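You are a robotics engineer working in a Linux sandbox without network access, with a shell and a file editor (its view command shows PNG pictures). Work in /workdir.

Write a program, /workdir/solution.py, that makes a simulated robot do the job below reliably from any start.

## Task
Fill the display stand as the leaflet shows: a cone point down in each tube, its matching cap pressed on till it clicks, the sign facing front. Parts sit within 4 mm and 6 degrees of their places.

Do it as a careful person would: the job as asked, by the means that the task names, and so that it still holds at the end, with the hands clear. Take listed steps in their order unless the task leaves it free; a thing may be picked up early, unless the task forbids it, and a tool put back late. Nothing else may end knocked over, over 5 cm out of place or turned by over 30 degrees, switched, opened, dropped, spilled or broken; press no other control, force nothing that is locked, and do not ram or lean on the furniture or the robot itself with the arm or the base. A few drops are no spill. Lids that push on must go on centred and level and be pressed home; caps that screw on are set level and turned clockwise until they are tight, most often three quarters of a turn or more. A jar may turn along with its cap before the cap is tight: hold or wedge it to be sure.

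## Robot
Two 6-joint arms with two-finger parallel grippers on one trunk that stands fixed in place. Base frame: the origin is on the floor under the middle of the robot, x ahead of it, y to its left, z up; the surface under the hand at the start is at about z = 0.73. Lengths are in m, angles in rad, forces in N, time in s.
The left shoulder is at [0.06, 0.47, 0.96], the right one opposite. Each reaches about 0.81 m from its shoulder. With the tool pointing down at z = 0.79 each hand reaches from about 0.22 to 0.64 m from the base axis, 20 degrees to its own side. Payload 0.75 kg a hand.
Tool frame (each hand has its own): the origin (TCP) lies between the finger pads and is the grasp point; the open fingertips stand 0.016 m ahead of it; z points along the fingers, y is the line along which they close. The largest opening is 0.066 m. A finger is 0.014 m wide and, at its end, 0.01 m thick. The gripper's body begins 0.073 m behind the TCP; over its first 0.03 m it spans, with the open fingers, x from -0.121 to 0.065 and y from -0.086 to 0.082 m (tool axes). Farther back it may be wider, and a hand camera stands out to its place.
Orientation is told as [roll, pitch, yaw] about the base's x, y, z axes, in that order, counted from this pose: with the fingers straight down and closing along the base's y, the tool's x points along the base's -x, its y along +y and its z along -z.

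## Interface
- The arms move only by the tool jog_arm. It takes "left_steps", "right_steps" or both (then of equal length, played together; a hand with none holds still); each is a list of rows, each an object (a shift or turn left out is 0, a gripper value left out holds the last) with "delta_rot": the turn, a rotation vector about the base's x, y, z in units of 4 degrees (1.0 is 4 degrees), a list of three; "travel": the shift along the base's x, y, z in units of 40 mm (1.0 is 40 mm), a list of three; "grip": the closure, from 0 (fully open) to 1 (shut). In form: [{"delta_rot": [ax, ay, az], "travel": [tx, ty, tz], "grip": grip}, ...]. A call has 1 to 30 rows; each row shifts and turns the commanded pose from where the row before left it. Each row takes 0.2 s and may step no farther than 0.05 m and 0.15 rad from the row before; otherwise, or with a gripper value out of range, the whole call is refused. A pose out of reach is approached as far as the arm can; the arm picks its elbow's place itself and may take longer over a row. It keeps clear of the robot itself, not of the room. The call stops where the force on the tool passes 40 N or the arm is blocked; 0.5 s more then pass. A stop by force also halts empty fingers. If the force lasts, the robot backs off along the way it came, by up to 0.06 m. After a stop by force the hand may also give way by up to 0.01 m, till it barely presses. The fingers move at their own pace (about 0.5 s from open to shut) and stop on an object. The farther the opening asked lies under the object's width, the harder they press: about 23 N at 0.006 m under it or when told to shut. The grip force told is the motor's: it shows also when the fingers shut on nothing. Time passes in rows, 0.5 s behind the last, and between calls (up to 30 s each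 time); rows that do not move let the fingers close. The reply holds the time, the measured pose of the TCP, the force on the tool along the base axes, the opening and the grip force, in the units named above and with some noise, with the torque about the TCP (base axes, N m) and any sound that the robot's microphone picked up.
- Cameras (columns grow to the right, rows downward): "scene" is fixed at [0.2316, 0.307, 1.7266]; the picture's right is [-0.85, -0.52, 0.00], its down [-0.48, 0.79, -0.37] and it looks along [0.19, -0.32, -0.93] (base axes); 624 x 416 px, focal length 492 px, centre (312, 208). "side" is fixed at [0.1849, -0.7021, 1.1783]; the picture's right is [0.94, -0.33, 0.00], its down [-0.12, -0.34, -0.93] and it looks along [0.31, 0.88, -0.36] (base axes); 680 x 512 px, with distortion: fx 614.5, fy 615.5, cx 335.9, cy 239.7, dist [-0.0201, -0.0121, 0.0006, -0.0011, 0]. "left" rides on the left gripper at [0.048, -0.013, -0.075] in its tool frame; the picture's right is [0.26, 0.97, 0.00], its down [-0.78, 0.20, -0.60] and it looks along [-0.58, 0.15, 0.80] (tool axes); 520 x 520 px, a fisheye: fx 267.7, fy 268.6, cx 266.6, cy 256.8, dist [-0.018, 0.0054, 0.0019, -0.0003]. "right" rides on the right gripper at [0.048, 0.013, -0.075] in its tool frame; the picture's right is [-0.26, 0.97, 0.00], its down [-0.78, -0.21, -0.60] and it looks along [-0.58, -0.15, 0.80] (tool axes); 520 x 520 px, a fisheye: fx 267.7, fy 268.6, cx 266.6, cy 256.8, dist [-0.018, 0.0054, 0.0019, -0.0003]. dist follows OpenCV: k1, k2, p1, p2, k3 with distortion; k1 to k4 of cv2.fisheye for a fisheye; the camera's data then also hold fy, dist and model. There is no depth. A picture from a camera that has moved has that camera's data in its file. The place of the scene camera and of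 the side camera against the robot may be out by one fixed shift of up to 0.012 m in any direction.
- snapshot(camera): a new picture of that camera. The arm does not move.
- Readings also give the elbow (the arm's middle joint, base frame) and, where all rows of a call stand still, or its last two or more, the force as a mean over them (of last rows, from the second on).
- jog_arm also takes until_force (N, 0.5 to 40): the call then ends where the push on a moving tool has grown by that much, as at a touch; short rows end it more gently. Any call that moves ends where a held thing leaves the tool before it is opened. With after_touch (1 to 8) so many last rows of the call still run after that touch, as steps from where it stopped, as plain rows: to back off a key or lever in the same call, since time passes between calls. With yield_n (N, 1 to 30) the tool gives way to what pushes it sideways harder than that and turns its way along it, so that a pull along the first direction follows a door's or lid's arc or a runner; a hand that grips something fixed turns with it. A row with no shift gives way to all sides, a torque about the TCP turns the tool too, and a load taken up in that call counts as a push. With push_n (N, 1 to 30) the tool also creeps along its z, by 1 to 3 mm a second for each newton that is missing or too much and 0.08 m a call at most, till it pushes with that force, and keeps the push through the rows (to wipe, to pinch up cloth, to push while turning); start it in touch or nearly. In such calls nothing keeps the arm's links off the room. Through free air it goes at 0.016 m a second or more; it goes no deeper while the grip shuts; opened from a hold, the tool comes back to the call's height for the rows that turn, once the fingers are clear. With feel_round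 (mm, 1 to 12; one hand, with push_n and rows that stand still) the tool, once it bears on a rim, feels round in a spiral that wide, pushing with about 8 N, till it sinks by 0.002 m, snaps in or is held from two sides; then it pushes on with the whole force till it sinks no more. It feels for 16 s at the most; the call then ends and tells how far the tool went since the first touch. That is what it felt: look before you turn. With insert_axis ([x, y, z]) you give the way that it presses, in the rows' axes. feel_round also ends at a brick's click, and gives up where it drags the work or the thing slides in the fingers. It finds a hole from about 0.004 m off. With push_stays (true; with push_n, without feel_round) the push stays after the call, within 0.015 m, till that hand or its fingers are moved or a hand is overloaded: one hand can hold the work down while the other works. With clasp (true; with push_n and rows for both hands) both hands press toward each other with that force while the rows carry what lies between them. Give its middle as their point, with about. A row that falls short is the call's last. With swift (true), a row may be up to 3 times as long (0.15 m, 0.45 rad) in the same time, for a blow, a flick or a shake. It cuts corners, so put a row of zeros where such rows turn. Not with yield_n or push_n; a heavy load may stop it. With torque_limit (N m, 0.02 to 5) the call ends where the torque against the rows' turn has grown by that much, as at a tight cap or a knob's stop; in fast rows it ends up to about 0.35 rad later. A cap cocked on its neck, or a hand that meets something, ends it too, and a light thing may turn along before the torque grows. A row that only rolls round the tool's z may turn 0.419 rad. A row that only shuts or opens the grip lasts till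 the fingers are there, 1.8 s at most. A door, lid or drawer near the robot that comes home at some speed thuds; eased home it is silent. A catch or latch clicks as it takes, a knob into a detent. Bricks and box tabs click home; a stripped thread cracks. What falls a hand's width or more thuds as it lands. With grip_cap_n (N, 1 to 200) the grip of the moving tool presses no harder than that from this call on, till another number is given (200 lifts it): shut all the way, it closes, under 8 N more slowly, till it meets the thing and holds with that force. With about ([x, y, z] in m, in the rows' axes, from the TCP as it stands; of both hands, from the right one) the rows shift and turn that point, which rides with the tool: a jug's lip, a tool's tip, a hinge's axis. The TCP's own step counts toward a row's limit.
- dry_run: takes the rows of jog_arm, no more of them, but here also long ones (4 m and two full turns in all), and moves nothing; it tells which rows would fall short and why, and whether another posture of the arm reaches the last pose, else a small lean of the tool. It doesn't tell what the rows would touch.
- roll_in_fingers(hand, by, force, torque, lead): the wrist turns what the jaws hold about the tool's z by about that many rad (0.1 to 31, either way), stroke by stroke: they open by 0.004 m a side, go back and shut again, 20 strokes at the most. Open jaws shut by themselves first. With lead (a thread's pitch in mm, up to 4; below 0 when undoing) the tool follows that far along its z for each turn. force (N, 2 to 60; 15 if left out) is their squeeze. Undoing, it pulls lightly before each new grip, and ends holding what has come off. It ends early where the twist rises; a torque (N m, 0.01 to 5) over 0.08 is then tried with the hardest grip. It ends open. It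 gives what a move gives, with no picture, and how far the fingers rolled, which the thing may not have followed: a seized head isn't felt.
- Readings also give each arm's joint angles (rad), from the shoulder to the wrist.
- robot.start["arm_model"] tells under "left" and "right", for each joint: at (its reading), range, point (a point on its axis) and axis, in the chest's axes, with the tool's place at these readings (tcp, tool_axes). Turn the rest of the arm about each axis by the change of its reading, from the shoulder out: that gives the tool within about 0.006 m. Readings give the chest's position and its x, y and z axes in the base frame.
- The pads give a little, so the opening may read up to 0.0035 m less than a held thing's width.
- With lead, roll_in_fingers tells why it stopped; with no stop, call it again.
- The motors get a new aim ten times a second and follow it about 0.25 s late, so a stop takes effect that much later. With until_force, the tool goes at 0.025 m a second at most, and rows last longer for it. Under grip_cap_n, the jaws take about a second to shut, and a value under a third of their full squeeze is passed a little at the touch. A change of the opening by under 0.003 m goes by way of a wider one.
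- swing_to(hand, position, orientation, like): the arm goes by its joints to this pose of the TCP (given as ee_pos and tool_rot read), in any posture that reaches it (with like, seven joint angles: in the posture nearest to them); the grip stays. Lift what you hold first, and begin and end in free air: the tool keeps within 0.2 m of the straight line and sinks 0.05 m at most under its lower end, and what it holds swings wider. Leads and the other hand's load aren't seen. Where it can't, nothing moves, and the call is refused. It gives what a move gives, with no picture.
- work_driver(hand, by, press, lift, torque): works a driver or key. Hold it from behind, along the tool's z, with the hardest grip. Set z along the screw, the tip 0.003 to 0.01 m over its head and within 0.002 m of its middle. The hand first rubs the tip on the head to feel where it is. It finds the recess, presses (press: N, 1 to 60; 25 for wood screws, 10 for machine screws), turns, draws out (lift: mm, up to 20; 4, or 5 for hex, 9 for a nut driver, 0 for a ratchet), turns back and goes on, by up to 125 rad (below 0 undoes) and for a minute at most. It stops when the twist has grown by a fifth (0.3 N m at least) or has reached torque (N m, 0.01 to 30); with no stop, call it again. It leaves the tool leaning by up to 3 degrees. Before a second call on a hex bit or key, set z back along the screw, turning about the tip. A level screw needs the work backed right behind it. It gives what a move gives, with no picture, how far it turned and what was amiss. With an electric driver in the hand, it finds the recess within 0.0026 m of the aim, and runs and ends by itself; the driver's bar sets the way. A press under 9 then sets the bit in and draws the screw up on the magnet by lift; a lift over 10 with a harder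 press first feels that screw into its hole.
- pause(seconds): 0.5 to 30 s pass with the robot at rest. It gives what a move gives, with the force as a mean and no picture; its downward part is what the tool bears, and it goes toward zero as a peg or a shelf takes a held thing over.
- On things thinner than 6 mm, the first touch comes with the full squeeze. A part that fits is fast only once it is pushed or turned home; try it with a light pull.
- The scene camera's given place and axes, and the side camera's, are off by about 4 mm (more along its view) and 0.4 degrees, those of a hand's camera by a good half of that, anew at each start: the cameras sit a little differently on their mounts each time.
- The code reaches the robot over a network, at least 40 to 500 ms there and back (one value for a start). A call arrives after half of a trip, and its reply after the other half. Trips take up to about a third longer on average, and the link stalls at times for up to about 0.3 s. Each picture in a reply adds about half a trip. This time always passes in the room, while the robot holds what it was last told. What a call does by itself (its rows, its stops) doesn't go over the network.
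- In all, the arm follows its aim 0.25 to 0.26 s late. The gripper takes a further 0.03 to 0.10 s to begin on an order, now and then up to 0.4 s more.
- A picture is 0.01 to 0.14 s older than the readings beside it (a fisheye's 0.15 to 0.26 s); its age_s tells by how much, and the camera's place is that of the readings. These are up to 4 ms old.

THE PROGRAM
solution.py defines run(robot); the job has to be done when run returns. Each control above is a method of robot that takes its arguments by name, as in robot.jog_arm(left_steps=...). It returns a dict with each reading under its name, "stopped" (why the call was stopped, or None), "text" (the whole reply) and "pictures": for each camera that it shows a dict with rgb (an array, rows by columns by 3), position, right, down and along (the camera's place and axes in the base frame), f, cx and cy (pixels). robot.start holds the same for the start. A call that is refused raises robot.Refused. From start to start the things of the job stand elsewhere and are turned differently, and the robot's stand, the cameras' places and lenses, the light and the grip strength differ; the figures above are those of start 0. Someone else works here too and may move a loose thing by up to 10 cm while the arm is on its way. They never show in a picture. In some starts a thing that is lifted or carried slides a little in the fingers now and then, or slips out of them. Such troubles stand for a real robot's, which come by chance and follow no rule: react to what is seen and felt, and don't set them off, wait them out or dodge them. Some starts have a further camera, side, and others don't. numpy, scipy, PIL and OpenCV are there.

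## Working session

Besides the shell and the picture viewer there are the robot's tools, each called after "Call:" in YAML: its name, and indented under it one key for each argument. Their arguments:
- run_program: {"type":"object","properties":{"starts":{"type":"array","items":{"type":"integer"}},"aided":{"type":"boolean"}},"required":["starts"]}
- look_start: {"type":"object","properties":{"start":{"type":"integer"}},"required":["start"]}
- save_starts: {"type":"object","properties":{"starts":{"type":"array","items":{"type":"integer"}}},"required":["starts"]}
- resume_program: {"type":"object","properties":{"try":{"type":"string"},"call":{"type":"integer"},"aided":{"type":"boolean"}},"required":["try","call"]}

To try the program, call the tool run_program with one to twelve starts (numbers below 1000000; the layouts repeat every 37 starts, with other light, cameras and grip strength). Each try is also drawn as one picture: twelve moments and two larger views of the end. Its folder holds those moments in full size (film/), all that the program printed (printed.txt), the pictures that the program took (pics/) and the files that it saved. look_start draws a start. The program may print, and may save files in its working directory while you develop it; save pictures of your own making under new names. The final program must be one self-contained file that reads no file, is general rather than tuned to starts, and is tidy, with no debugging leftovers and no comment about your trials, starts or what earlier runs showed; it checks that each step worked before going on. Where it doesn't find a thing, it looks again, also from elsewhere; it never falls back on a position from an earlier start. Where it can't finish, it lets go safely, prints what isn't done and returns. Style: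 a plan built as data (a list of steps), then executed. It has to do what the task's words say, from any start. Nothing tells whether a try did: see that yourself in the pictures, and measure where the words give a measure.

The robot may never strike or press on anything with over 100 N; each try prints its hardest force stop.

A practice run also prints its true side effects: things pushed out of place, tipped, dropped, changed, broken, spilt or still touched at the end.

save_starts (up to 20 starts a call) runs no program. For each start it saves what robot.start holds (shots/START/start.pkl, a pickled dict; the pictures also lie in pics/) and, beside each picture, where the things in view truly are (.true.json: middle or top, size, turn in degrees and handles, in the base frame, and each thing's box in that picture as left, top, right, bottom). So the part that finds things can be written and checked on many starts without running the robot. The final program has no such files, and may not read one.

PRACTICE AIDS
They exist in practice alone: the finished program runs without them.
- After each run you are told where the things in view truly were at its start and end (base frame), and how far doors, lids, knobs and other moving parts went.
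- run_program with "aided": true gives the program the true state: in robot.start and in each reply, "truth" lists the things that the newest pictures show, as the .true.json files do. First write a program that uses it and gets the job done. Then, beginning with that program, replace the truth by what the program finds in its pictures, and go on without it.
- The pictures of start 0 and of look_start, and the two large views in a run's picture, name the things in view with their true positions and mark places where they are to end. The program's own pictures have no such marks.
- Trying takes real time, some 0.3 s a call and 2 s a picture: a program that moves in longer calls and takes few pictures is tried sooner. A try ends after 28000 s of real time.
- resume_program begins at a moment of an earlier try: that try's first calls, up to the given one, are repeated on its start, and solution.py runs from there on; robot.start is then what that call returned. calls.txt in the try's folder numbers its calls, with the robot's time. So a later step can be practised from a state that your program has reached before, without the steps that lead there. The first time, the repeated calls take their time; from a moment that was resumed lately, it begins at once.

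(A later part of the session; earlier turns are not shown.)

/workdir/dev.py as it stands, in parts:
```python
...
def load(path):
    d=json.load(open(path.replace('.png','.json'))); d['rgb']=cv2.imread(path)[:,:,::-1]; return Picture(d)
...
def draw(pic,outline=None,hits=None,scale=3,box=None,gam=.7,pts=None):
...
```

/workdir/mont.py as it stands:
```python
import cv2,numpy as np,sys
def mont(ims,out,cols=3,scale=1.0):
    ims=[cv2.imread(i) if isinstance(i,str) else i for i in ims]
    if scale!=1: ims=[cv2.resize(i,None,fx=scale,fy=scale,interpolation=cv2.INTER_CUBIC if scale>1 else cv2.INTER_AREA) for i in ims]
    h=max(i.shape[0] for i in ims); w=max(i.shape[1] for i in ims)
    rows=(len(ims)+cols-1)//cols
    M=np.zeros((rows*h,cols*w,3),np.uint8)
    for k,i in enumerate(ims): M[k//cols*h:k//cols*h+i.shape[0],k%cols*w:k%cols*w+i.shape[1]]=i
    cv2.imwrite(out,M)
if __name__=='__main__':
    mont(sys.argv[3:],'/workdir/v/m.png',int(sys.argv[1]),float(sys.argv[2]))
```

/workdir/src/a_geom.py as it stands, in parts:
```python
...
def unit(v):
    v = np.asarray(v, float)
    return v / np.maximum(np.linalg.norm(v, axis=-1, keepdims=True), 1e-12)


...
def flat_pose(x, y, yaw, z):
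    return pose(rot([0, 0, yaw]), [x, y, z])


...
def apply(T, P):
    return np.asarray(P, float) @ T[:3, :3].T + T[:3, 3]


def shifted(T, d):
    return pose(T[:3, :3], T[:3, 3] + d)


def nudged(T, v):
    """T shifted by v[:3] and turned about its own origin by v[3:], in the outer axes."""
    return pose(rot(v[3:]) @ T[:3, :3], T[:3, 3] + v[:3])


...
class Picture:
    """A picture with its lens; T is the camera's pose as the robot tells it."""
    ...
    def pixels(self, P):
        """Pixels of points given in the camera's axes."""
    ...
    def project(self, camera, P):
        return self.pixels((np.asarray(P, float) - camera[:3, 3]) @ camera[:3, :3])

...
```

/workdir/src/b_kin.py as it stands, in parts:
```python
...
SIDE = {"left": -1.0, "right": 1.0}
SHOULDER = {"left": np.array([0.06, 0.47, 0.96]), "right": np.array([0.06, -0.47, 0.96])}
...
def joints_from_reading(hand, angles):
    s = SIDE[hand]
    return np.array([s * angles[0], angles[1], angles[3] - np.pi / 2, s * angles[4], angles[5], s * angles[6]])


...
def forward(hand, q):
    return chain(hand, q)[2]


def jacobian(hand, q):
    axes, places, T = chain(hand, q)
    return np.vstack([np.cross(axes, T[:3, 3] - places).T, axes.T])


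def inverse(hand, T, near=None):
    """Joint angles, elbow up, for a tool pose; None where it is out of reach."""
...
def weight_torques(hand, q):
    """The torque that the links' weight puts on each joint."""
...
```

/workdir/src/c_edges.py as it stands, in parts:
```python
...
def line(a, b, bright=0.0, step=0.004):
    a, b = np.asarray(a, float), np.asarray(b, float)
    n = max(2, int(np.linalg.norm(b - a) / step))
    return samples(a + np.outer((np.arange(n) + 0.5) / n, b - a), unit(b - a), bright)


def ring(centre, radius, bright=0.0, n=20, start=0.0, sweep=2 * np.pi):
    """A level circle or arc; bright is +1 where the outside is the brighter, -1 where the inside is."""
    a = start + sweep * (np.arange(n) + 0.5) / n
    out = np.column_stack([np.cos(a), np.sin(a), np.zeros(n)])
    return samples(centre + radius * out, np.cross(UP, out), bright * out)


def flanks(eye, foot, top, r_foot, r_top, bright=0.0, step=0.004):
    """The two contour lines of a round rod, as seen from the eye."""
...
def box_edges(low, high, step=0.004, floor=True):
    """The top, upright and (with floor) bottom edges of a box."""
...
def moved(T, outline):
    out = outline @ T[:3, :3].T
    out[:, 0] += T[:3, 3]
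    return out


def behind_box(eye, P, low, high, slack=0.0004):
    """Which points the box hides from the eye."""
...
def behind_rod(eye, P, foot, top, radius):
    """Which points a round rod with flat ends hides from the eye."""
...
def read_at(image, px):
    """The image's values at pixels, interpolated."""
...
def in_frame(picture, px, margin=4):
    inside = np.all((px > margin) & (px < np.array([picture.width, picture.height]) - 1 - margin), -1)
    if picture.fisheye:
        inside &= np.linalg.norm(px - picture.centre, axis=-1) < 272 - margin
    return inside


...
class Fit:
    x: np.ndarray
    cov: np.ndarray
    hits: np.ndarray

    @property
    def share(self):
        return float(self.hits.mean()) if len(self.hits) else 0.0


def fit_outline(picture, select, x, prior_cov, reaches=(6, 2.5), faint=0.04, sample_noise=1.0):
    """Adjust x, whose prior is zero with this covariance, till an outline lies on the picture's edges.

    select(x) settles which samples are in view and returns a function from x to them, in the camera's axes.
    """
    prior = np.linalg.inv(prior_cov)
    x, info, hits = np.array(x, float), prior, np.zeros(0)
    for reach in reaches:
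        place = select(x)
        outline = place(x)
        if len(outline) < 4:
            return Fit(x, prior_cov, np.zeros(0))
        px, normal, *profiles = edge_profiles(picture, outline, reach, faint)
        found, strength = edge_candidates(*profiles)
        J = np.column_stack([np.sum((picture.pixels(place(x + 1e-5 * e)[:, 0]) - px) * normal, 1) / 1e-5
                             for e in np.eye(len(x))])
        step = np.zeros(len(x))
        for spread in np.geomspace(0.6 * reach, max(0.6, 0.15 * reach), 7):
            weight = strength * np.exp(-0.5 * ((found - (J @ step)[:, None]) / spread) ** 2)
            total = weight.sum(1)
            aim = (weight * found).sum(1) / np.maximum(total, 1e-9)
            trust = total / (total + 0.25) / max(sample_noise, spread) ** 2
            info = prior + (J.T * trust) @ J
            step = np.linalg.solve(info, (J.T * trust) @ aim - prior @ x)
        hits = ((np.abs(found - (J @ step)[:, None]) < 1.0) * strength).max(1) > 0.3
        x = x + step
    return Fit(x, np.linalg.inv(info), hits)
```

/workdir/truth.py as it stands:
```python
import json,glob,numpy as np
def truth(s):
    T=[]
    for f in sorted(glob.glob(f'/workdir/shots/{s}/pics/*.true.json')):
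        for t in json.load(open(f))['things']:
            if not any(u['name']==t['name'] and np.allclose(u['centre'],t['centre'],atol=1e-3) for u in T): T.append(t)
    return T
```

View /workdir/v/m.png

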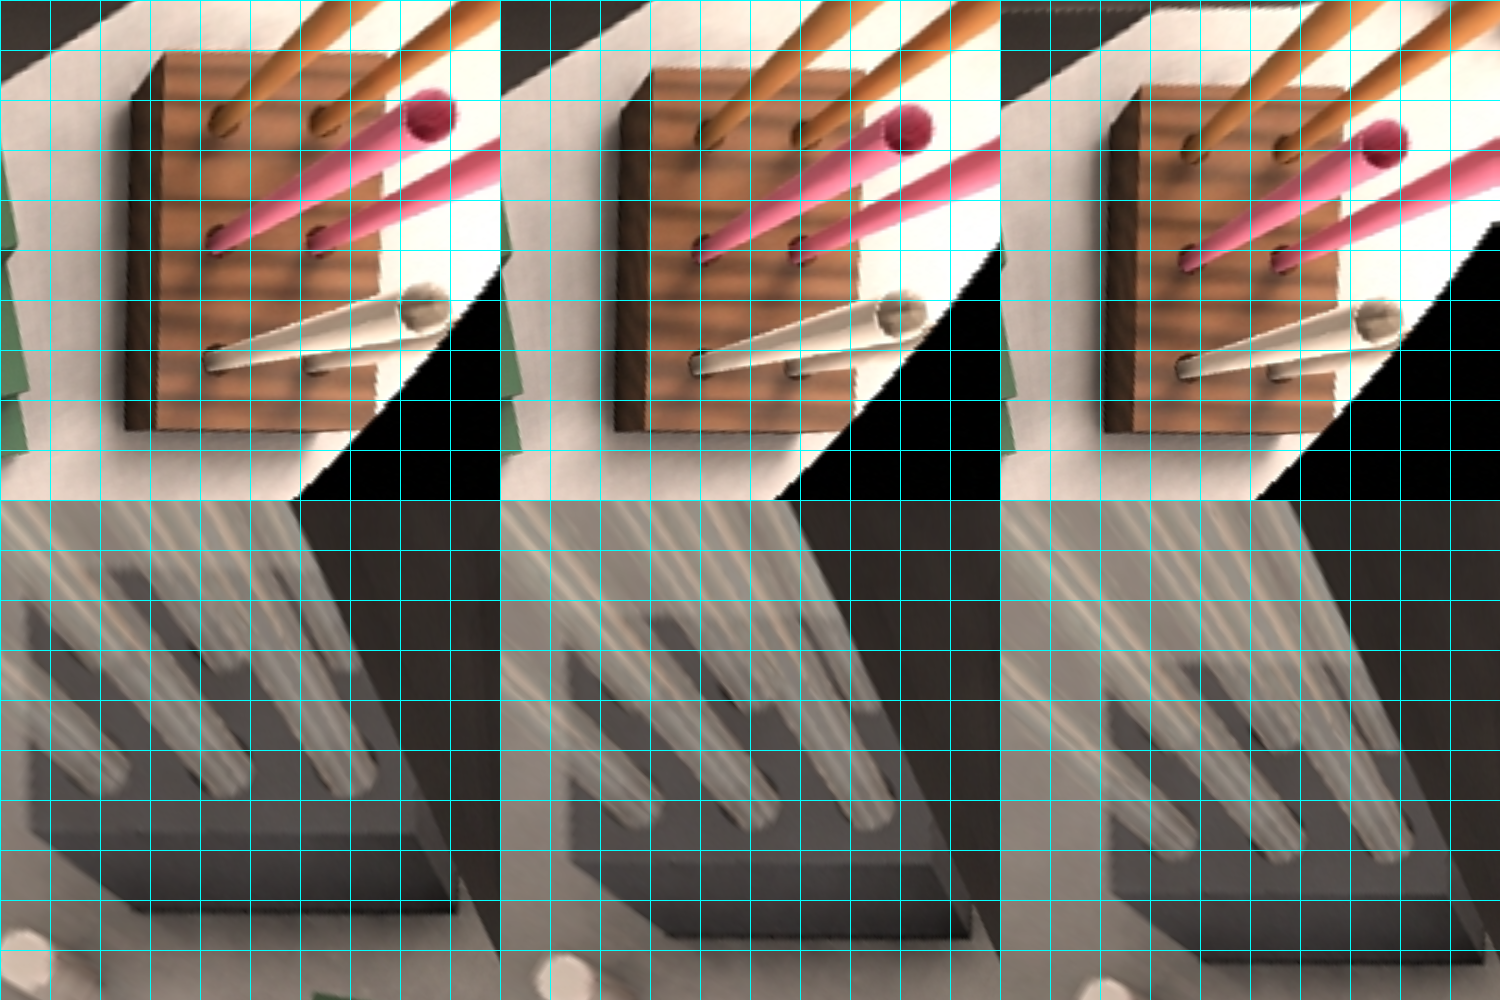

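```bash
cd /workdir && cat > src/d_shapes.py <<'E'
from c_edges import *  # DEV

# ------------------------------------------------------------------ shapes
#
# Each shape stands on the origin of its own axes, z up.

TABLE = 0.73


class Block:
    """Boxes with an outline, and the seats that hold parts."""

    def __init__(self, boxes, edges, seats=()):
        self.boxes = np.array(boxes, float)
        self.edges = edges
        self.seats = np.array(seats, float)
        self.half = self.boxes[0, 1, :2]
        self.height = self.boxes[:, 1, 2].max()

    def outline(self, eye):
        return self.edges[~self.hides(eye, self.edges[:, 0], slack=0.0004, lift=0.002)]

    def hides(self, eye, P, slack=-0.001, lift=0.0):
        sunk = np.any([np.all((P > low + 1e-4) & (P < high - 1e-4), -1) for low, high in self.boxes], 0)
        P = P + lift * sunk[..., None] * UP
        return np.any([behind_box(eye, P, low, high, slack) for low, high in self.boxes], 0)

    def distance(self, P):
        outside = [np.maximum(low - P, P - high) for low, high in self.boxes]
        return np.min([np.linalg.norm(np.maximum(d, 0), axis=-1) + np.minimum(d.max(-1), 0) for d in outside], 0)


class Rod:
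    """A round part, straight or tapered."""

    def __init__(self, height, r_foot, r_top):
        self.height, self.r_foot, self.r_top = height, r_foot, r_top

    def outline(self, eye):
        top, toward = self.height * UP, np.arctan2(eye[1], eye[0])
        parts = [flanks(eye, 0 * UP, top, self.r_foot, self.r_top, step=self.height / 24 + 0.001)]
        for centre, radius, whole in ((top, self.r_top, eye[2] > self.height), (0 * UP, self.r_foot, eye[2] < 0)):
            if whole:
                parts.append(ring(centre, radius, n=24))
            elif np.hypot(eye[0], eye[1]) > 1.2 * radius > 0.004:
                parts.append(ring(centre, radius, n=10, start=toward - 1.3, sweep=2.6))
        return np.concatenate(parts)

    def hides(self, eye, P):
        return behind_rod(eye, P, 0 * UP, self.height * UP, max(self.r_foot, self.r_top) + 0.001)

    def distance(self, P):
        out = np.hypot(P[..., 0], P[..., 1]) - max(self.r_foot, self.r_top)
        up = np.maximum(P[..., 2] - self.height, -P[..., 2])
        return np.hypot(np.maximum(out, 0), np.maximum(up, 0)) + np.minimum(np.maximum(out, up), 0)


def stand_shape():
    """Three tiers, lowest at the front (-y): a slot for the sign, then two rows of holes."""
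    half = 0.075
    profile = [(-0.06, 0), (-0.06, 0.016), (-0.036, 0.016), (-0.036, 0.036),
               (0.012, 0.036), (0.012, 0.056), (0.06, 0.056), (0.06, 0)]
    holes = np.array([(x, y, z) for y, z in ((-0.012, 0.036), (0.036, 0.056)) for x in (-0.046, 0, 0.046)])
    edges = [line((-half, *profile[k]), (half, *profile[k])) for k in (1, 3, 5, 6)]
    edges += [line((x, *a), (x, *b)) for x in (-half, half) for a, b in zip(profile, profile[1:])]
    edges += [ring(hole - 0.0016 * UP, 0.0101, bright=1) for hole in holes]
    boxes = [((-half, y, 0), (half, 0.06, z)) for y, z in profile[1:6:2]]
    return Block(boxes, np.concatenate(edges), holes - 0.03 * UP)


def rack_shape(half, height, seats, hole=0.0):
    low, high = (-half[0], -half[1], 0), (half[0], half[1], height)
    rims = [ring(np.array([x, y, height]), hole, n=12) for x, y, _ in seats if hole]
    return Block([(low, high)], np.concatenate([box_edges(low, high)] + rims), seats)


STAND = stand_shape()
TUBE_RACK = rack_shape((0.072, 0.045), 0.03, [(x, y, 0.006) for y in (-0.023, 0.023) for x in (-0.046, 0, 0.046)])
CONE_RACK = rack_shape((0.041, 0.07), 0.036, [(x, y, 0.008) for y in (-0.045, 0, 0.045) for x in (-0.019, 0.019)])
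SIGN_HOLDER = rack_shape((0.052, 0.015), 0.02, [(0, 0, 0.006)])
SIGN = rack_shape((0.045, 0.0015), 0.042, [])
TUBE = Rod(0.117, 0.0095, 0.0095)
CONE = Rod(0.109, 0.002, 0.0065)
CAP = Rod(0.016, 0.0125, 0.0125)

# The hand, in the tool's axes. The fingers lie a little off the tool's axis, toward the camera.

FINGER_X = 0.0038
FINGER_END = 0.016
FULL_OPENING = 0.066
CAMERA_MOUNT = {"left": pose(rot([-0.544, -0.4185, 1.264]), [0.0477, -0.0127, -0.0755]),
                "right": pose(rot([-0.448, -0.5825, 1.759]), [0.0477, 0.0127, -0.0755])}


def frustum(*sections):
    """The corners of rectangles (x0, x1, y0, y1, z)."""
    return np.array([(x, y, z) for x0, x1, y0, y1, z in sections for x in (x0, x1) for y in (y0, y1)])


def hand_hulls(opening):
    """Convex pieces of the hand, the fingers' first."""
    finger = [frustum((-0.0048, 0.0048, 0, 0.002, FINGER_END), (-0.0253, 0.0253, 0.0056, 0.027, -0.04)),
              frustum((-0.028, 0.024, 0.005, 0.028, -0.04), (-0.028, 0.029, 0.006, 0.03, -0.05),
                      (-0.028, 0.024, 0.008, 0.032, -0.075))]
    hulls = [(piece + [FINGER_X, opening / 2, 0]) * [1, s, 1] for piece in finger for s in (1, -1)]
    return hulls + [frustum((-0.034, 0.034, -0.078, 0.078, -0.074), (-0.04, 0.04, -0.078, 0.078, -0.16)),
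                    frustum((0.03, 0.066, -0.035, 0.035, -0.072), (0.03, 0.066, -0.035, 0.035, -0.1)),
                    frustum((-0.121, -0.04, -0.026, 0.026, -0.095), (-0.121, -0.04, -0.026, 0.026, -0.15))]


def finger_outline(eye, opening):
    """The edges of the fingertips that stand out against the table."""
    edges = []
    for s in (1, -1):
        def at(x, y, z):
            return FINGER_X + x, s * (opening / 2 + y), z
        out = np.array([0.0, s, 0.0])
        edges.append(line(at(0.0048, 0.0019, FINGER_END), at(0.0104, 0.0143, -0.012), out, 0.002))
        if s * eye[1] < opening / 2 - 0.003:
            edges.append(line(at(-0.0048, -0.0001, FINGER_END), at(-0.0253, 0.0056, -0.04), -out, 0.0025))
            edges.append(line(at(-0.004, -0.0001, FINGER_END), at(0.004, -0.0001, FINGER_END), -out, 0.0015))
    return np.concatenate(edges)
E
cat > src/e_world.py <<'E'
from d_shapes import *  # DEV

# ------------------------------------------------------ what is known of the room
#
# One Gaussian state holds the errors of both arms' readings and of every body's place.
# Each outline that is fitted to a picture narrows it.

FREE = np.array([0.01, 0.01, 1e-5, 1e-5, 1e-5, 0.05])


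class Body:
    """A thing whose pose is told in its parent's axes (None: the room's)."""

    def __init__(self, world, name, shape, parent, local, doubt, colour=None):
        self.world, self.name, self.shape, self.colour = world, name, shape, colour
        self.slot = world.allot(doubt)
        self.parent, self.local = parent, local
        world.bodies.append(self)

    def put(self, parent, local, doubt):
        self.parent, self.local = parent, local
        self.world.reset(self.slot, doubt)

    def local_pose(self, x=None):
        error = (self.world.x if x is None else x)[self.slot]
        return self.local @ pose(rot(error[3:]), error[:3])

    def pose(self, x=None):
        return self.local_pose(x) if self.parent is None else self.parent.pose(x) @ self.local_pose(x)

    def slots(self):
        return self.slot if self.parent is None else np.r_[self.slot, self.parent.slots()]

    @property
    def foot(self):
        return self.pose()[:3, 3]

    @property
    def top(self):
        return apply(self.pose(), self.shape.height * UP)


class Hand:
    """Where a tool and its camera truly are, given the joints' readings."""

    def __init__(self, world, side):
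        self.world, self.side = world, side
        self.offsets = world.allot([0.012, 0.015, 0.015, 0.05, 0.05, 0.05])
        self.sag = world.allot([0.002] * 4)
        self.base = world.allot([0.002, 0.002, 0.003, 0.008, 0.008, 0.001])
        self.mount = world.allot([0.002] * 3 + [0.003] * 3)
        self.stray_doubt = np.array([0.0006] * 3 + [0.002] * 3)
        self.stray = world.allot(self.stray_doubt)
        self.q, self.torques, self.opening, self.seen_at = np.zeros(6), np.zeros(6), FULL_OPENING, np.eye(4)

    def read(self, q):
        self.q, self.torques = q, weight_torques(self.side, q)

    def pose(self, x=None, q=None):
        x = self.world.x if x is None else x
        q, torques = (self.q, self.torques) if q is None else (q, weight_torques(self.side, q))
        q = q + x[self.offsets]
        q[1:5] += x[self.sag] * torques[1:5]
        T = shifted(forward(self.side, q), -SHOULDER[self.side])
        T = shifted(pose(rot(x[self.base][3:]), x[self.base][:3]) @ T, SHOULDER[self.side])
        return nudged(T, x[self.stray])

    def slots(self):
        return np.r_[self.offsets, self.sag, self.base, self.stray]

    def lens(self, x=None):
        return nudged(CAMERA_MOUNT[self.side], (self.world.x if x is None else x)[self.mount])

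    def joints_for(self, T, near):
        """The readings at which the tool truly has this pose; None where it is out of reach."""
        q = near
        for _ in range(3):
            q = inverse(self.side, T @ inv(self.pose(q=q)) @ forward(self.side, q), near)
            if q is None:
                return None
        return q

    def wander(self):
        """What the model leaves unexplained holds only near the pose at which it was seen."""
        T = forward(self.side, self.q)
        way = gap(self.seen_at, T)
        kept = 0.97 * np.exp(-np.linalg.norm(way[:3]) / 0.15 - np.linalg.norm(way[3:]) / 0.8)
        self.world.fade(self.stray, kept, self.stray_doubt)
        self.seen_at = T


class View:
    """A picture from a hand's camera."""

    def __init__(self, hand, picture):
        self.hand, self.picture = hand, picture
        self.mask = np.zeros((picture.height, picture.width), np.uint8)
        for hull in hand_hulls(hand.opening)[:4]:
            between = np.linspace(0, 1, 5)[:, None, None, None]
            cloud = (hull[:, None] * between + hull[None] * (1 - between)).reshape(-1, 3)
            cv2.fillConvexPoly(self.mask, cv2.convexHull(picture.project(hand.lens(), cloud).astype(np.int32)), 1)
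        self.mask[465:] = 1
        self.mask = cv2.dilate(self.mask, np.ones((5, 5)))

    def camera(self, x=None):
        return self.hand.pose(x) @ self.hand.lens(x)

    def slots(self):
        return np.r_[self.hand.slots(), self.hand.mount]

    def clear(self, P):
        """Which points of the room are in the picture and not behind the fingers."""
        px = self.picture.project(self.camera(), P)
        return in_frame(self.picture, px) & (read_at(self.mask, px) == 0)


@dataclass
class Sighting:
    """A fitted outline, and the state that would follow from it."""
    x: np.ndarray
    P: np.ndarray
    hits: np.ndarray
    surprise: float
    outline: np.ndarray

    @property
    def share(self):
        return float(self.hits.mean()) if len(self.hits) else 0.0


class World:
    def __init__(self):
        self.x, self.P = np.zeros(0), np.zeros((0, 0))
        self.bodies = []
        self.hands = {side: Hand(self, side) for side in SIDE}

    def allot(self, doubt):
        slot = len(self.x) + np.arange(len(doubt))
        self.x, self.P = np.pad(self.x, (0, len(doubt))), np.pad(self.P, (0, len(doubt)))
        self.reset(slot, doubt)
        return slot

    def fade(self, slot, kept, doubt):
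        self.x[slot] *= kept
        self.P[slot] *= kept
        self.P[:, slot] *= kept
        self.P[slot, slot] += (1 - kept ** 2) * np.square(doubt)

    def reset(self, slot, doubt):
        self.fade(slot, 0.0, doubt)

    def loosen(self, body, doubt):
        self.P[body.slot, body.slot] += np.square(doubt)

    def accept(self, sighting):
        self.x, self.P = sighting.x, sighting.P

    def hidden(self, eye, P, but=()):
        """Which points lie behind a body."""
        out = np.zeros(P.shape[:-1], bool)
        for body in self.bodies:
            if body not in but:
                back = inv(body.pose())
                out |= body.shape.hides(apply(back, eye), apply(back, P))
        return out

    def linearise(self, relation, slots):
        """The covariance of a pose that depends on the state, and the state's best answer to a change in it."""
        slots, T = np.unique(slots), relation(self.x)
        H = np.zeros((6, len(self.x)))
        for k in slots:
            x = self.x.copy()
            x[k] += 1e-6
            moved_T = relation(x)
            turn = moved_T[:3, :3] @ T[:3, :3].T
            H[:, k] = np.r_[moved_T[:3, 3] - T[:3, 3], turn[2, 1], turn[0, 2], turn[1, 0]] / 1e-6
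        cov = H @ self.P @ H.T + 1e-11 * np.eye(6)
        return cov, np.linalg.solve(cov, H @ self.P).T

    def fit(self, picture, relation, slots, outline_at, faint=0.04, sample_noise=1.0):
        """Fit an outline, whose pose in the camera's axes is relation(state)."""
        cov, gain = self.linearise(relation, slots)

        def select(y):
            outline = outline_at(self.x + gain @ y)
            return lambda z: moved(relation(self.x + gain @ z), outline)

        fits = [fit_outline(picture, select, y, cov, (5, 2.5), faint, sample_noise)
                for y in first_guesses(picture, select, cov, faint)]
        best = max(fits, key=lambda f: f.hits.sum() - 0.5 * f.x @ np.linalg.solve(cov, f.x))
        return Sighting(self.x + gain @ best.x, self.P - gain @ (cov - best.cov) @ gain.T, best.hits,
                        float(np.sqrt(best.x @ np.linalg.solve(cov, best.x))), best.outline)

    def sight(self, view, body, through=(), **how):
        """Fit a body's outline to a view; the bodies in through don't count as hiding it."""
        def outline_at(x):
            T, camera = body.pose(x), view.camera(x)
            outline = body.shape.outline(apply(inv(T), camera[:3, 3]))
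            P = apply(view.camera() @ inv(camera) @ T, outline[:, 0])
            hidden = self.hidden(camera[:3, 3], apply(T, outline[:, 0]), but=(body, *through))
            return outline[view.clear(P) & ~hidden]

        return self.fit(view.picture, lambda x: inv(view.camera(x)) @ body.pose(x),
                        np.r_[view.slots(), body.slots()], outline_at, **how)

    def sight_fingers(self, view):
        hand = view.hand
        outline = finger_outline(hand.lens()[:3, 3], hand.opening)
        return self.fit(view.picture, lambda x: inv(hand.lens(x)), hand.mount, lambda x: outline, 0.1, 0.7)


def first_guesses(picture, select, cov, faint, count=3):
    """Where the doubt spans many pixels, search it on a grid and return the likeliest starts for a fit."""
    place = select(np.zeros(6))
    outline = place(np.zeros(6))
    if len(outline) < 4:
        return [np.zeros(6)]
    thin = slice(None, None, 1 + len(outline) // 120)
    px = picture.pixels(outline[thin, 0])
    normal = unit(picture.pixels(outline[thin, 0] + 1e-4 * outline[thin, 1]) - px)[:, ::-1] * [1, -1]
    root = np.linalg.cholesky(cov)
    J = np.stack([(picture.pixels(place(1e-3 * c)[thin, 0]) - px) / 1e-3 for c in root.T], -1)
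    _, spans, ways = np.linalg.svd(np.einsum("ni,nik->nk", normal, J) / np.sqrt(len(px)), full_matrices=False)
    wide = int(min(np.sum(spans > 1.2), 3))
    if wide == 0:
        return [np.zeros(6)]
    step = max(1.5, (np.prod(7 * spans[:wide]) / 20000) ** (1 / wide))
    axes = [np.arange(-int(3.5 * s / step), int(3.5 * s / step) + 1) * step / s for s in spans[:wide]]
    grid = np.stack(np.meshgrid(*axes, indexing="ij"), -1)
    soft = cv2.GaussianBlur(np.log(picture.rgb.astype(np.float32) + 25), (0, 0), 0.6 * step + 0.4)
    at = px + np.einsum("nik,...k->...ni", J @ ways[:wide].T, grid)
    across = step * normal
    contrast = np.square(read_at(soft, at + across) - read_at(soft, at - across)).mean(-1) / (4 * faint) ** 2
    score = 0.4 * (contrast / (1 + contrast)).sum(-1) - 0.5 * np.square(grid).sum(-1)
    peaks = np.argwhere(score == ndimage.maximum_filter(score, 3))
    peaks = peaks[np.argsort(-score[tuple(peaks.T)])[:count]]
    return [root @ ways[:wide].T @ grid[tuple(k)] for k in peaks]
E
python - <<'E'
import re
p='/workdir/src/c_edges.py'; s=open(p).read()
s=s.replace("""    hits: np.ndarray

    @property
    def share(self):
        return float(self.hits.mean()) if len(self.hits) else 0.0
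""","""    hits: np.ndarray
    outline: np.ndarray

    @property  # DEV
    def share(self):  # DEV
        return float(self.hits.mean()) if len(self.hits) else 0.0  # DEV
""")
s=s.replace("return Fit(x, prior_cov, np.zeros(0))","return Fit(0 * x, prior_cov, np.zeros(0, bool), outline)")
s=s.replace("return Fit(x, np.linalg.inv(info), hits)","return Fit(x, np.linalg.inv(info), hits, place(x))")
open(p,'w').write(s)
E
cat > t20.py <<'E'
from dev import *
from e_world import *
from truth import truth
ims=[]
for s in (11,4,33):
    st,L=pickle.load(open(f'runs/005_start{s}/log.pkl','rb')); t=[t for t in truth(s) if 'stand' in t['name']][0]
    W=World(); S=Body(W,'stand',STAND,None,flat_pose(*t['centre'][:2],np.radians(t['yaw']),TABLE),FREE*.5)
    for h in SIDE:
        H=W.hands[h]; t0=time.time(); out=[]
        for k,e in enumerate([e for e in L if e['kind']=='snap' and e['cam']==h]):
            p=Picture(e['pic']); H.read(inverse(h,p.T@inv(CAMERA_MOUNT[h]),joints_from_reading(h,e['r'][h+'_joint angles']))); H.opening=e['r'][h+'_grip_width']; H.wander()
            if k==0:
                f=W.sight_fingers(View(H,p)); W.accept(f); print('fingers',f.share,f.surprise,W.x[H.mount]*1000)
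            V=View(H,p); before=inv(H.pose())@S.pose()
            f=W.sight(V,S)
            if f.share>.7: W.accept(f)
            out.append([f.share,f.surprise,*(1000*gap(before,inv(H.pose())@S.pose()))[:3]])
            if k==0:
                im=draw(p,f.outline,f.hits,1,box=(0,0,520,520)); im[cv2.morphologyEx(V.mask,cv2.MORPH_GRADIENT,np.ones((2,2)))>0]=(255,255,0); ims.append(im)
        out=np.array(out); print(s,h,'t',(time.time()-t0)/len(out)); print(out[:5].round(2)); print(np.sqrt((out[5:]**2).mean(0)).round(2),out[:,0].min(),out[:,1].max())
mont(ims,'v/m.png',3)
E
python t20.py
```

```text
fingers 0.9883720930232558 1.1940721901518856 [ 0.5186  1.3387 -1.2577 -1.4782  0.7181 -1.391 ]
11 left t 0.07588087558746338
[[  0.98   1.6    9.26 -16.02  -6.73]
 [  0.97   1.24  -0.23  -1.53  -1.28]
 [  0.95   1.44   0.28  -0.37  -0.77]
 [  0.97   0.88  -0.09  -0.12  -0.09]
 [  0.97   1.61   0.44   0.23  -0.24]]
[0.97 0.82 0.28 0.26 0.28] 0.8793103448275862 1.6077081665573876
fingers 0.8488372093023255 1.5036177706585017 [-0.4663  0.8841  1.2893 -2.4434 -0.4736  2.8574]
11 right t 0.06038516044616699
[[ 0.97  1.74  3.61  7.67  3.07]
 [ 0.98  1.49 -1.07  0.18 -1.27]
 [ 0.98  1.15 -0.04 -0.71  0.32]
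 [ 0.98  0.67 -0.03  0.14  0.14]
 [ 0.97  0.34  0.01  0.03  0.01]]
[0.97 0.71 0.2  0.27 0.17] 0.9348441926345609 1.742277579398401
fingers 0.9069767441860465 1.98775107027969 [ 1.3641 -2.904  -1.7943 -1.7432  1.0774  0.9775]
4 left t 0.0765462303161621
[[  0.96   2.07 -10.82   7.12   2.68]
 [  0.95   1.08  -0.4   -1.2   -1.05]
 [  0.96   0.89  -0.5   -0.56  -0.34]
 [  0.96   0.91   0.23  -0.1    0.03]
 [  0.97   0.15   0.01   0.01  -0.03]]
[0.95 0.97 0.24 0.34 0.28] 0.8508771929824561 2.069771297307878
fingers 0.872093023255814 1.2586747148537374 [-0.3996 -1.2673  1.771   0.1712  1.273   1.2563]
4 right t 0.07552868366241455
[[ 0.97  2.45 20.83 -6.01  2.69]
 [ 0.98  0.51  0.11  0.04 -0.13]
 [ 0.98  1.07 -0.25  1.28 -1.18]
 [ 0.96  2.21  0.48 -0.4   0.64]
 [ 0.96  0.88  0.08  0.1   0.32]]
[0.96 0.86 0.28 0.32 0.25] 0.909375 2.4491585829490536
fingers 0.9651162790697675 2.374986552585447 [ 3.0731 -1.606  -3.087   0.2913  0.0805 -1.4764]
33 left t 0.0589816427230835
[[  0.95   3.67 -20.03  31.95   3.33]
 [  0.93   2.78   1.5   -2.71  -0.63]
 [  0.89   1.82  -0.27   1.71   0.74]
 [  0.91   0.41  -0.03   0.01  -0.18]
 [  0.91   0.43   0.07  -0.12  -0.04]]
[0.96 1.76 0.7  0.43 0.53] 0.4262295081967213 7.66895596768831
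fingers 0.9069767441860465 2.4770729666600846 [-0.8119 -2.5339  3.6888  0.1484 -0.9076  2.7985]
33 right t 0.052660560607910155
[[  0.97   1.55 -14.93  17.07  -2.62]
 [  0.98   1.58   1.25   0.93  -1.46]
 [  0.97   1.01  -0.31   0.29  -0.25]
 [  0.97   1.14  -0.2    0.36   0.07]
 [  0.97   1.32   0.15  -0.3    0.06]]
[0.97 0.85 0.29 0.21 0.26] 0.925 1.903742305883847
```

View /workdir/v/m.png

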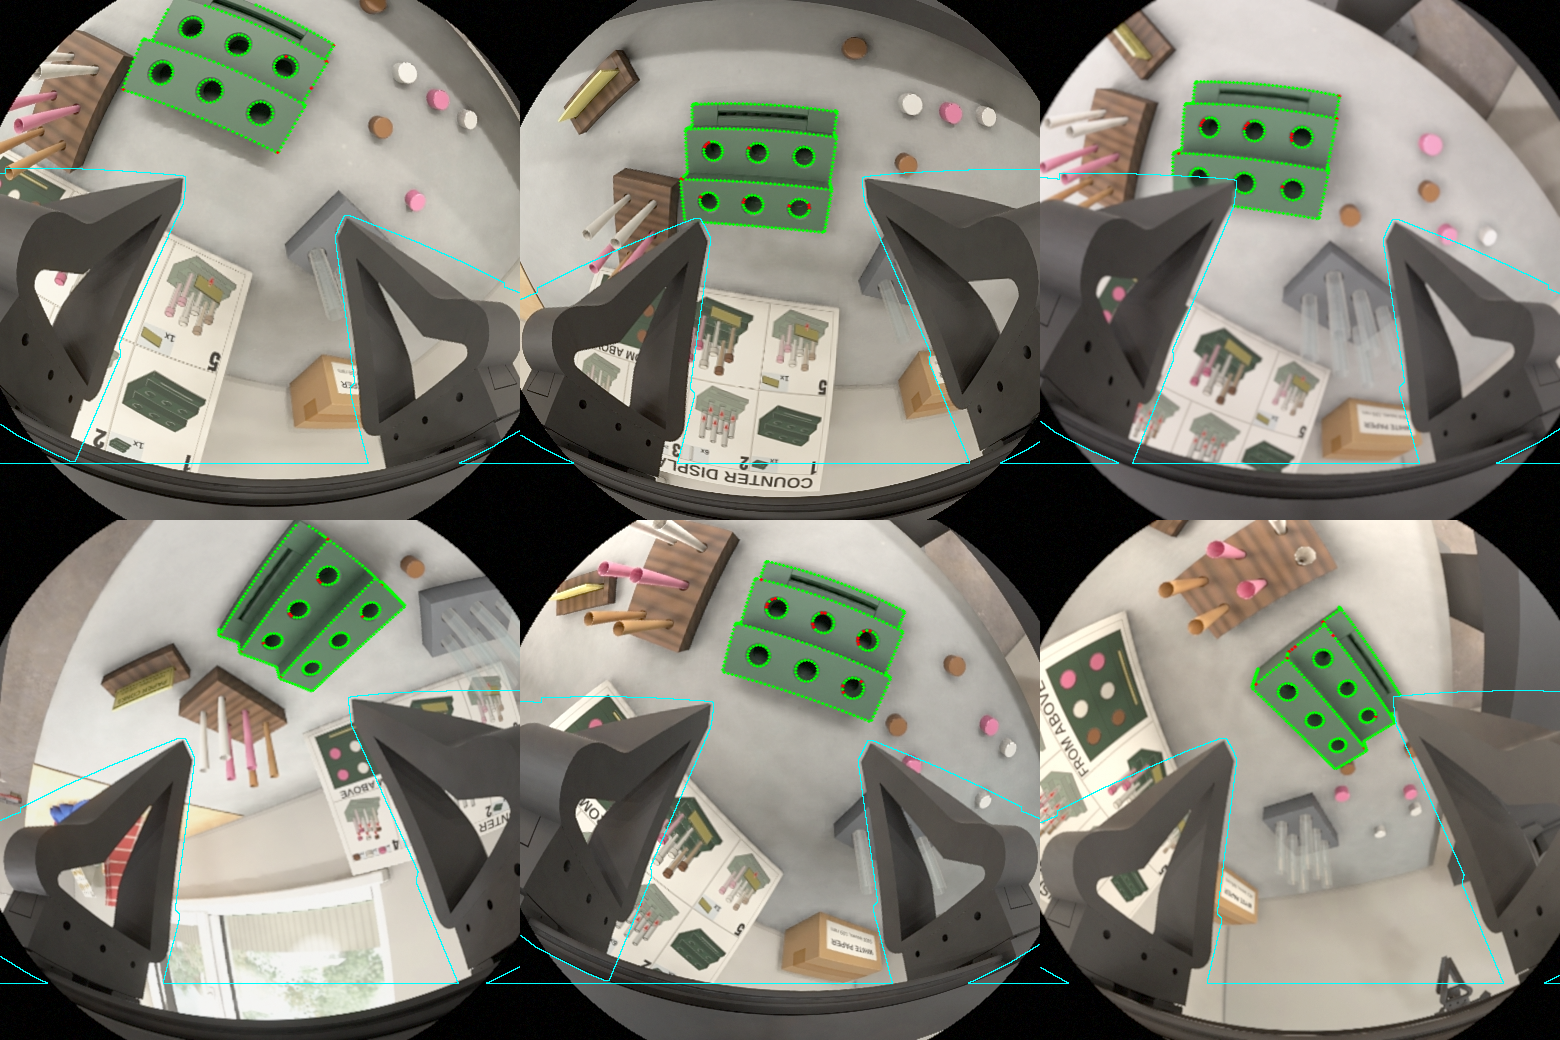

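```bash
cd /workdir && python - <<'E'
p='/workdir/src/d_shapes.py'; s=open(p).read()
s=s.replace("(-0.0253, 0.0253, 0.0056, 0.027, -0.04))","(-0.0253, 0.017, 0.0056, 0.027, -0.04))")
s=s.replace("""frustum((-0.028, 0.024, 0.005, 0.028, -0.04), (-0.028, 0.029, 0.006, 0.03, -0.05),
                      (-0.028, 0.024, 0.008, 0.032, -0.075))""","""frustum((-0.028, 0.02, 0.005, 0.026, -0.04), (-0.028, 0.025, 0.006, 0.028, -0.05),
                      (-0.028, 0.024, 0.008, 0.032, -0.075))""")
open(p,'w').write(s)
E
cat > src/g_arm.py <<'E'
from e_world import *  # DEV

# ------------------------------------------------------------------ moving
#
# A joint stays put till its aim leaves a band of friction, and then trails the aim by the band's edge.
# The aims are given with that lag added; the lag is learnt from where the joints come to rest.

RESTING_LAG = np.array([0.0, -0.024, -0.006, 0.0, 0.0, 0.0])
COMMAND_DOUBT = np.array([0.003, 0.003, 0.005, 0.006, 0.01, 0.006])
ROW_SHIFT, ROW_TURN = 0.048, 0.145
FAST, SLOW, CREEP = 0.03, 0.008, 0.003


class Trouble(Exception):
    """A step did not go as planned."""


class Arm:
    def __init__(self, robot, world, side):
        self.robot, self.world, self.side, self.hand = robot, world, side, world.hands[side]
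        self.take(robot.start)
        self.command = forward(side, self.hand.q + RESTING_LAG)
        self.way = np.zeros(6)
        self.trim = np.zeros(12)
        self.trim_cov = np.diag(np.r_[COMMAND_DOUBT, [0.002] * 6, [0.001] * 6] ** 2)

    def take(self, reply):
        """Keep the readings of a reply."""
        side = self.side
        angles = joints_from_reading(side, reply[side + "_joint angles"])
        R = Rotation.from_euler("xyz", reply[side + "_tool_rot"]).as_matrix() @ TOOL_DOWN
        self.read_pose(pose(R, reply[side + "_ee_pos"]), angles)
        self.hand.opening = reply[side + "_grip_width"]
        self.squeeze = reply[side + "_gripper_force"]
        self.reply = reply

    def read_pose(self, T, near):
        q = inverse(self.side, T, near)
        self.hand.read(q if q is not None and np.abs(q - near).max() < 0.05 else near)

    def look(self):
        picture = Picture(self.robot.snapshot(camera=self.side)["pictures"][self.side])
        self.read_pose(picture.T @ inv(CAMERA_MOUNT[self.side]), self.hand.q)
        self.hand.wander()
        trace("look", arm=self, picture=picture)  # DEV
        return View(self.hand, picture)

    def lag(self, q, way):
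        torque = weight_torques(self.side, q)
        middle = [0, -0.0076 - 0.0024 * torque[1], -0.006, -0.01 * torque[3], -0.005 * torque[4], 0]
        half = [0.0026, 0.0102 + 0.0012 * torque[1], 0.005, 0.003, 0.004, 0.004]
        return middle + self.trim[:6] + way * (half + self.trim[6:])

    def learn(self, distance):
        """Narrow the commanded pose and the lags from where the joints have come to rest."""
        q = self.hand.q
        aims = inverse(self.side, self.command, q)
        if aims is None:
            return
        self.trim_cov[6:12, 6:12] += np.eye(6) * 0.001 ** 2 * min(distance / 0.1, 2.0)
        H = np.hstack([-np.linalg.pinv(jacobian(self.side, q), 1e-2), np.eye(6), np.diag(self.way)])
        miss = aims - q - self.lag(q, self.way)
        noise = np.where(np.abs(self.way) > 0.99, [0.001, 0.0015, 0.002, 0.003, 0.003, 0.003], 0.03)
        gain = np.linalg.solve(H @ self.trim_cov @ H.T + np.diag(noise ** 2), H @ self.trim_cov).T
        change = gain @ miss
        self.trim_cov -= gain @ H @ self.trim_cov
        self.command, self.trim = nudged(self.command, change[:6]), self.trim + change[6:]

    def play(self, commands, grip=None, **options):
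        """Send commanded poses as rows. Returns why the robot stopped early, or None."""
        rows = []
        for T in commands:
            way = gap(self.command, T)
            n = int(max(np.linalg.norm(way[:3]) / ROW_SHIFT, np.linalg.norm(way[3:]) / ROW_TURN)) + 1
            row = {"travel": (way[:3] / n / 0.04).tolist(), "delta_rot": (np.degrees(way[3:]) / n / 4).tolist()}
            rows += [row if grip is None else {**row, "grip": float(grip)}] * n
            self.command = T
        for k in range(0, len(rows), 30):
            self.take(self.robot.jog_arm(**{self.side + "_steps": rows[k:k + 30]}, **options))
            trace("jog", arm=self, rows=rows[k:k + 30], options=options)  # DEV
            if self.reply["stopped"]:
                self.forget_command()
                return self.reply["stopped"]
        return None

    def forget_command(self):
        self.way = np.zeros(6)
        self.command = forward(self.side, self.hand.q + self.lag(self.hand.q, self.way))
        self.trim_cov[:6, :6] += np.diag((3 * COMMAND_DOUBT) ** 2)

    def joint_path(self, goals, steps):
        """Joint readings along straight lines through true tool poses, a row apart."""
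        path = [self.hand.q]
        for goal, step in zip(goals, np.broadcast_to(steps, len(goals))):
            end = self.hand.joints_for(goal, path[-1])
            if end is None:
                raise Trouble("a pose is out of reach")
            start = forward(self.side, path[-1])
            way = gap(start, forward(self.side, end))
            n = int(max(np.linalg.norm(way[:3]), 0.25 * np.linalg.norm(way[3:])) / step) + 1
            for k in range(1, n + 1):
                path.append(inverse(self.side, nudged(start, way * k / n), path[-1]))
                if path[-1] is None:
                    raise Trouble("the way leads out of reach")
        return np.array(path)

    def move(self, *goals, step=FAST, opening=None, touching=False, **options):
        """Go through true tool poses; step is the length of a row, one for all or one for each."""
        path = self.joint_path(goals, step)
        commands = []
        for before, q in zip(path, path[1:]):
            way = np.clip(0.5 * self.way + (q - before) / 0.001, -1, 1)
            if not commands or np.abs(way - self.way)[1] > 1.5:
                commands.append(forward(self.side, before + self.lag(before, way)))
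            commands.append(forward(self.side, q + self.lag(q, way)))
            self.way = way
        grip = None if opening is None else 1 - opening / FULL_OPENING
        stopped = self.play(commands, grip, **options)
        if not stopped and not touching:
            self.learn(np.linalg.norm(np.diff(path, axis=0), axis=1).sum() / 2)
        trace("move", arm=self, goal=goals[-1], miss=gap(goals[-1], self.hand.pose()), stopped=stopped)  # DEV
        return stopped

    def jaws(self, opening, force=None):
        options = {} if force is None else {"grip_cap_n": force}
        self.play([self.command], 1 - opening / FULL_OPENING, **options)
E
cat > src/_trace.py <<'E'
import pickle,copy,numpy as np,cv2,os,builtins
LOG=[]; QUIET=[False]
def trace(kind,**d):
    arm=d.pop('arm',None)
    if arm is not None:
        d.update(side=arm.side,q=arm.hand.q.copy(),opening=arm.hand.opening,T=arm.hand.pose(),t=arm.reply.get('t'),trim=arm.trim.copy(),way=arm.way.copy(),command=arm.command.copy())
        if kind=='jog': d['reply']={k:v for k,v in arm.reply.items() if k not in('pictures',)}
        if kind=='look':
            p=d['picture']; d['picture']=None
            d['world']=pickle.dumps(arm.world); d['n']=sum(e['kind']=='look' for e in LOG)
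            d['pic']=copy.copy(p); d['pic'].rgb=None; d['png']=cv2.imencode('.png',p.rgb)[1]
    d['kind']=kind; LOG.append(d)
    with open('trace.pkl','ab') as f: pickle.dump(d,f)
builtins.trace=trace
def read(path):
    L=[]
    with open(path+'/trace.pkl','rb') as f:
        while True:
            try: L.append(pickle.load(f))
            except EOFError: return L
def view(e):
    from e_world import View
    W=pickle.loads(e['world']); p=e['pic']; p.rgb=cv2.imdecode(e['png'],1); return W,View(W.hands[e['side']],p)
E
cat > t21.py <<'E'
from dev import *
from truth import truth
for s in range(37):
    T=truth(s); g=lambda n:np.array([t['centre'][:2] for t in T if n in t['name']]); d=lambda P,h:np.linalg.norm(P-SHOULDER[h][:2],axis=1)
    print(s,'stand',g('stand')[0],[t['yaw'] for t in T if 'stand' in t['name']][0],'L %.2f R %.2f'%(d(g('stand'),'left')[0],d(g('stand'),'right')[0]),'tubes %.2f'%d(g('tube'),'left').max(),'cones %.2f'%d(g('cone'),'right').max(),'sign %.2f'%d(g('sign'),'right').max(),[t['yaw'] for t in T if 'sign' in t['name']][0])
E
python t21.py
```

```text
0 stand [0.431 0.054] -172.0 L 0.56 R 0.64 tubes 0.57 cones 0.56 sign 0.63 -123.0
1 stand [0.381 0.033] 172.0 L 0.54 R 0.60 tubes 0.50 cones 0.62 sign 0.48 -114.0
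2 stand [0.544 0.002] -89.0 L 0.67 R 0.68 tubes 0.61 cones 0.66 sign 0.42 -60.0
3 stand [0.343 0.14 ] -57.0 L 0.43 R 0.67 tubes 0.57 cones 0.55 sign 0.52 -55.0
4 stand [ 0.418 -0.018] -71.0 L 0.61 R 0.58 tubes 0.61 cones 0.57 sign 0.39 -116.0
5 stand [0.399 0.091] -171.0 L 0.51 R 0.66 tubes 0.51 cones 0.60 sign 0.38 -110.0
6 stand [0.427 0.131] -87.0 L 0.50 R 0.70 tubes 0.61 cones 0.61 sign 0.60 -128.0
7 stand [0.362 0.084] -80.0 L 0.49 R 0.63 tubes 0.48 cones 0.46 sign 0.36 -113.0
8 stand [ 0.416 -0.028] -20.0 L 0.61 R 0.57 tubes 0.54 cones 0.46 sign 0.41 -97.0
9 stand [0.352 0.024] -122.0 L 0.53 R 0.57 tubes 0.56 cones 0.51 sign 0.36 -88.0
10 stand [0.365 0.074] -3.0 L 0.50 R 0.62 tubes 0.64 cones 0.54 sign 0.47 -75.0
11 stand [0.345 0.   ] -89.0 L 0.55 R 0.55 tubes 0.52 cones 0.54 sign 0.33 -58.0
12 stand [0.496 0.101] -84.0 L 0.57 R 0.72 tubes 0.64 cones 0.60 sign 0.48 -85.0
13 stand [0.556 0.018] -178.0 L 0.67 R 0.70 tubes 0.57 cones 0.52 sign 0.56 -104.0
14 stand [0.549 0.034] 50.0 L 0.66 R 0.70 tubes 0.64 cones 0.59 sign 0.50 -111.0
15 stand [0.461 0.043] 163.0 L 0.59 R 0.65 tubes 0.60 cones 0.65 sign 0.43 -55.0
16 stand [0.323 0.041] -30.0 L 0.50 R 0.57 tubes 0.50 cones 0.51 sign 0.43 -118.0
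17 stand [0.406 0.082] 13.0 L 0.52 R 0.65 tubes 0.59 cones 0.60 sign 0.42 -84.0
18 stand [0.29  0.029] -10.0 L 0.50 R 0.55 tubes 0.54 cones 0.57 sign 0.28 -93.0
19 stand [0.474 0.05 ] 23.0 L 0.59 R 0.66 tubes 0.60 cones 0.63 sign 0.51 -108.0
20 stand [0.458 0.089] 42.0 L 0.55 R 0.69 tubes 0.55 cones 0.64 sign 0.57 -126.0
21 stand [0.504 0.029] 89.0 L 0.63 R 0.67 tubes 0.59 cones 0.47 sign 0.52 -108.0
22 stand [ 0.308 -0.02 ] 102.0 L 0.55 R 0.51 tubes 0.57 cones 0.52 sign 0.43 -99.0
23 stand [ 0.558 -0.013] -87.0 L 0.69 R 0.68 tubes 0.71 cones 0.60 sign 0.52 -54.0
24 stand [ 0.392 -0.016] -115.0 L 0.59 R 0.56 tubes 0.66 cones 0.48 sign 0.59 -86.0
25 stand [0.401 0.091] -94.0 L 0.51 R 0.66 tubes 0.60 cones 0.60 sign 0.46 -68.0
26 stand [0.444 0.018] -119.0 L 0.59 R 0.62 tubes 0.54 cones 0.53 sign 0.32 -76.0
27 stand [0.389 0.126] -136.0 L 0.48 R 0.68 tubes 0.58 cones 0.62 sign 0.54 -85.0
28 stand [0.439 0.037] -123.0 L 0.58 R 0.63 tubes 0.67 cones 0.60 sign 0.42 -90.0
29 stand [0.495 0.02 ] -95.0 L 0.63 R 0.66 tubes 0.56 cones 0.65 sign 0.36 -125.0
30 stand [ 0.45  -0.014] -120.0 L 0.62 R 0.60 tubes 0.58 cones 0.60 sign 0.51 -123.0
31 stand [0.454 0.025] 69.0 L 0.59 R 0.63 tubes 0.61 cones 0.50 sign 0.42 -123.0
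32 stand [0.437 0.058] 92.0 L 0.56 R 0.65 tubes 0.50 cones 0.52 sign 0.35 -100.0
33 stand [0.364 0.044] -69.0 L 0.52 R 0.60 tubes 0.50 cones 0.54 sign 0.47 -58.0
34 stand [0.38  0.075] -120.0 L 0.51 R 0.63 tubes 0.48 cones 0.54 sign 0.43 -121.0
35 stand [0.455 0.039] -4.0 L 0.58 R 0.64 tubes 0.65 cones 0.61 sign 0.46 -101.0
36 stand [0.48  0.086] 35.0 L 0.57 R 0.70 tubes 0.57 cones 0.53 sign 0.55 -97.0
```

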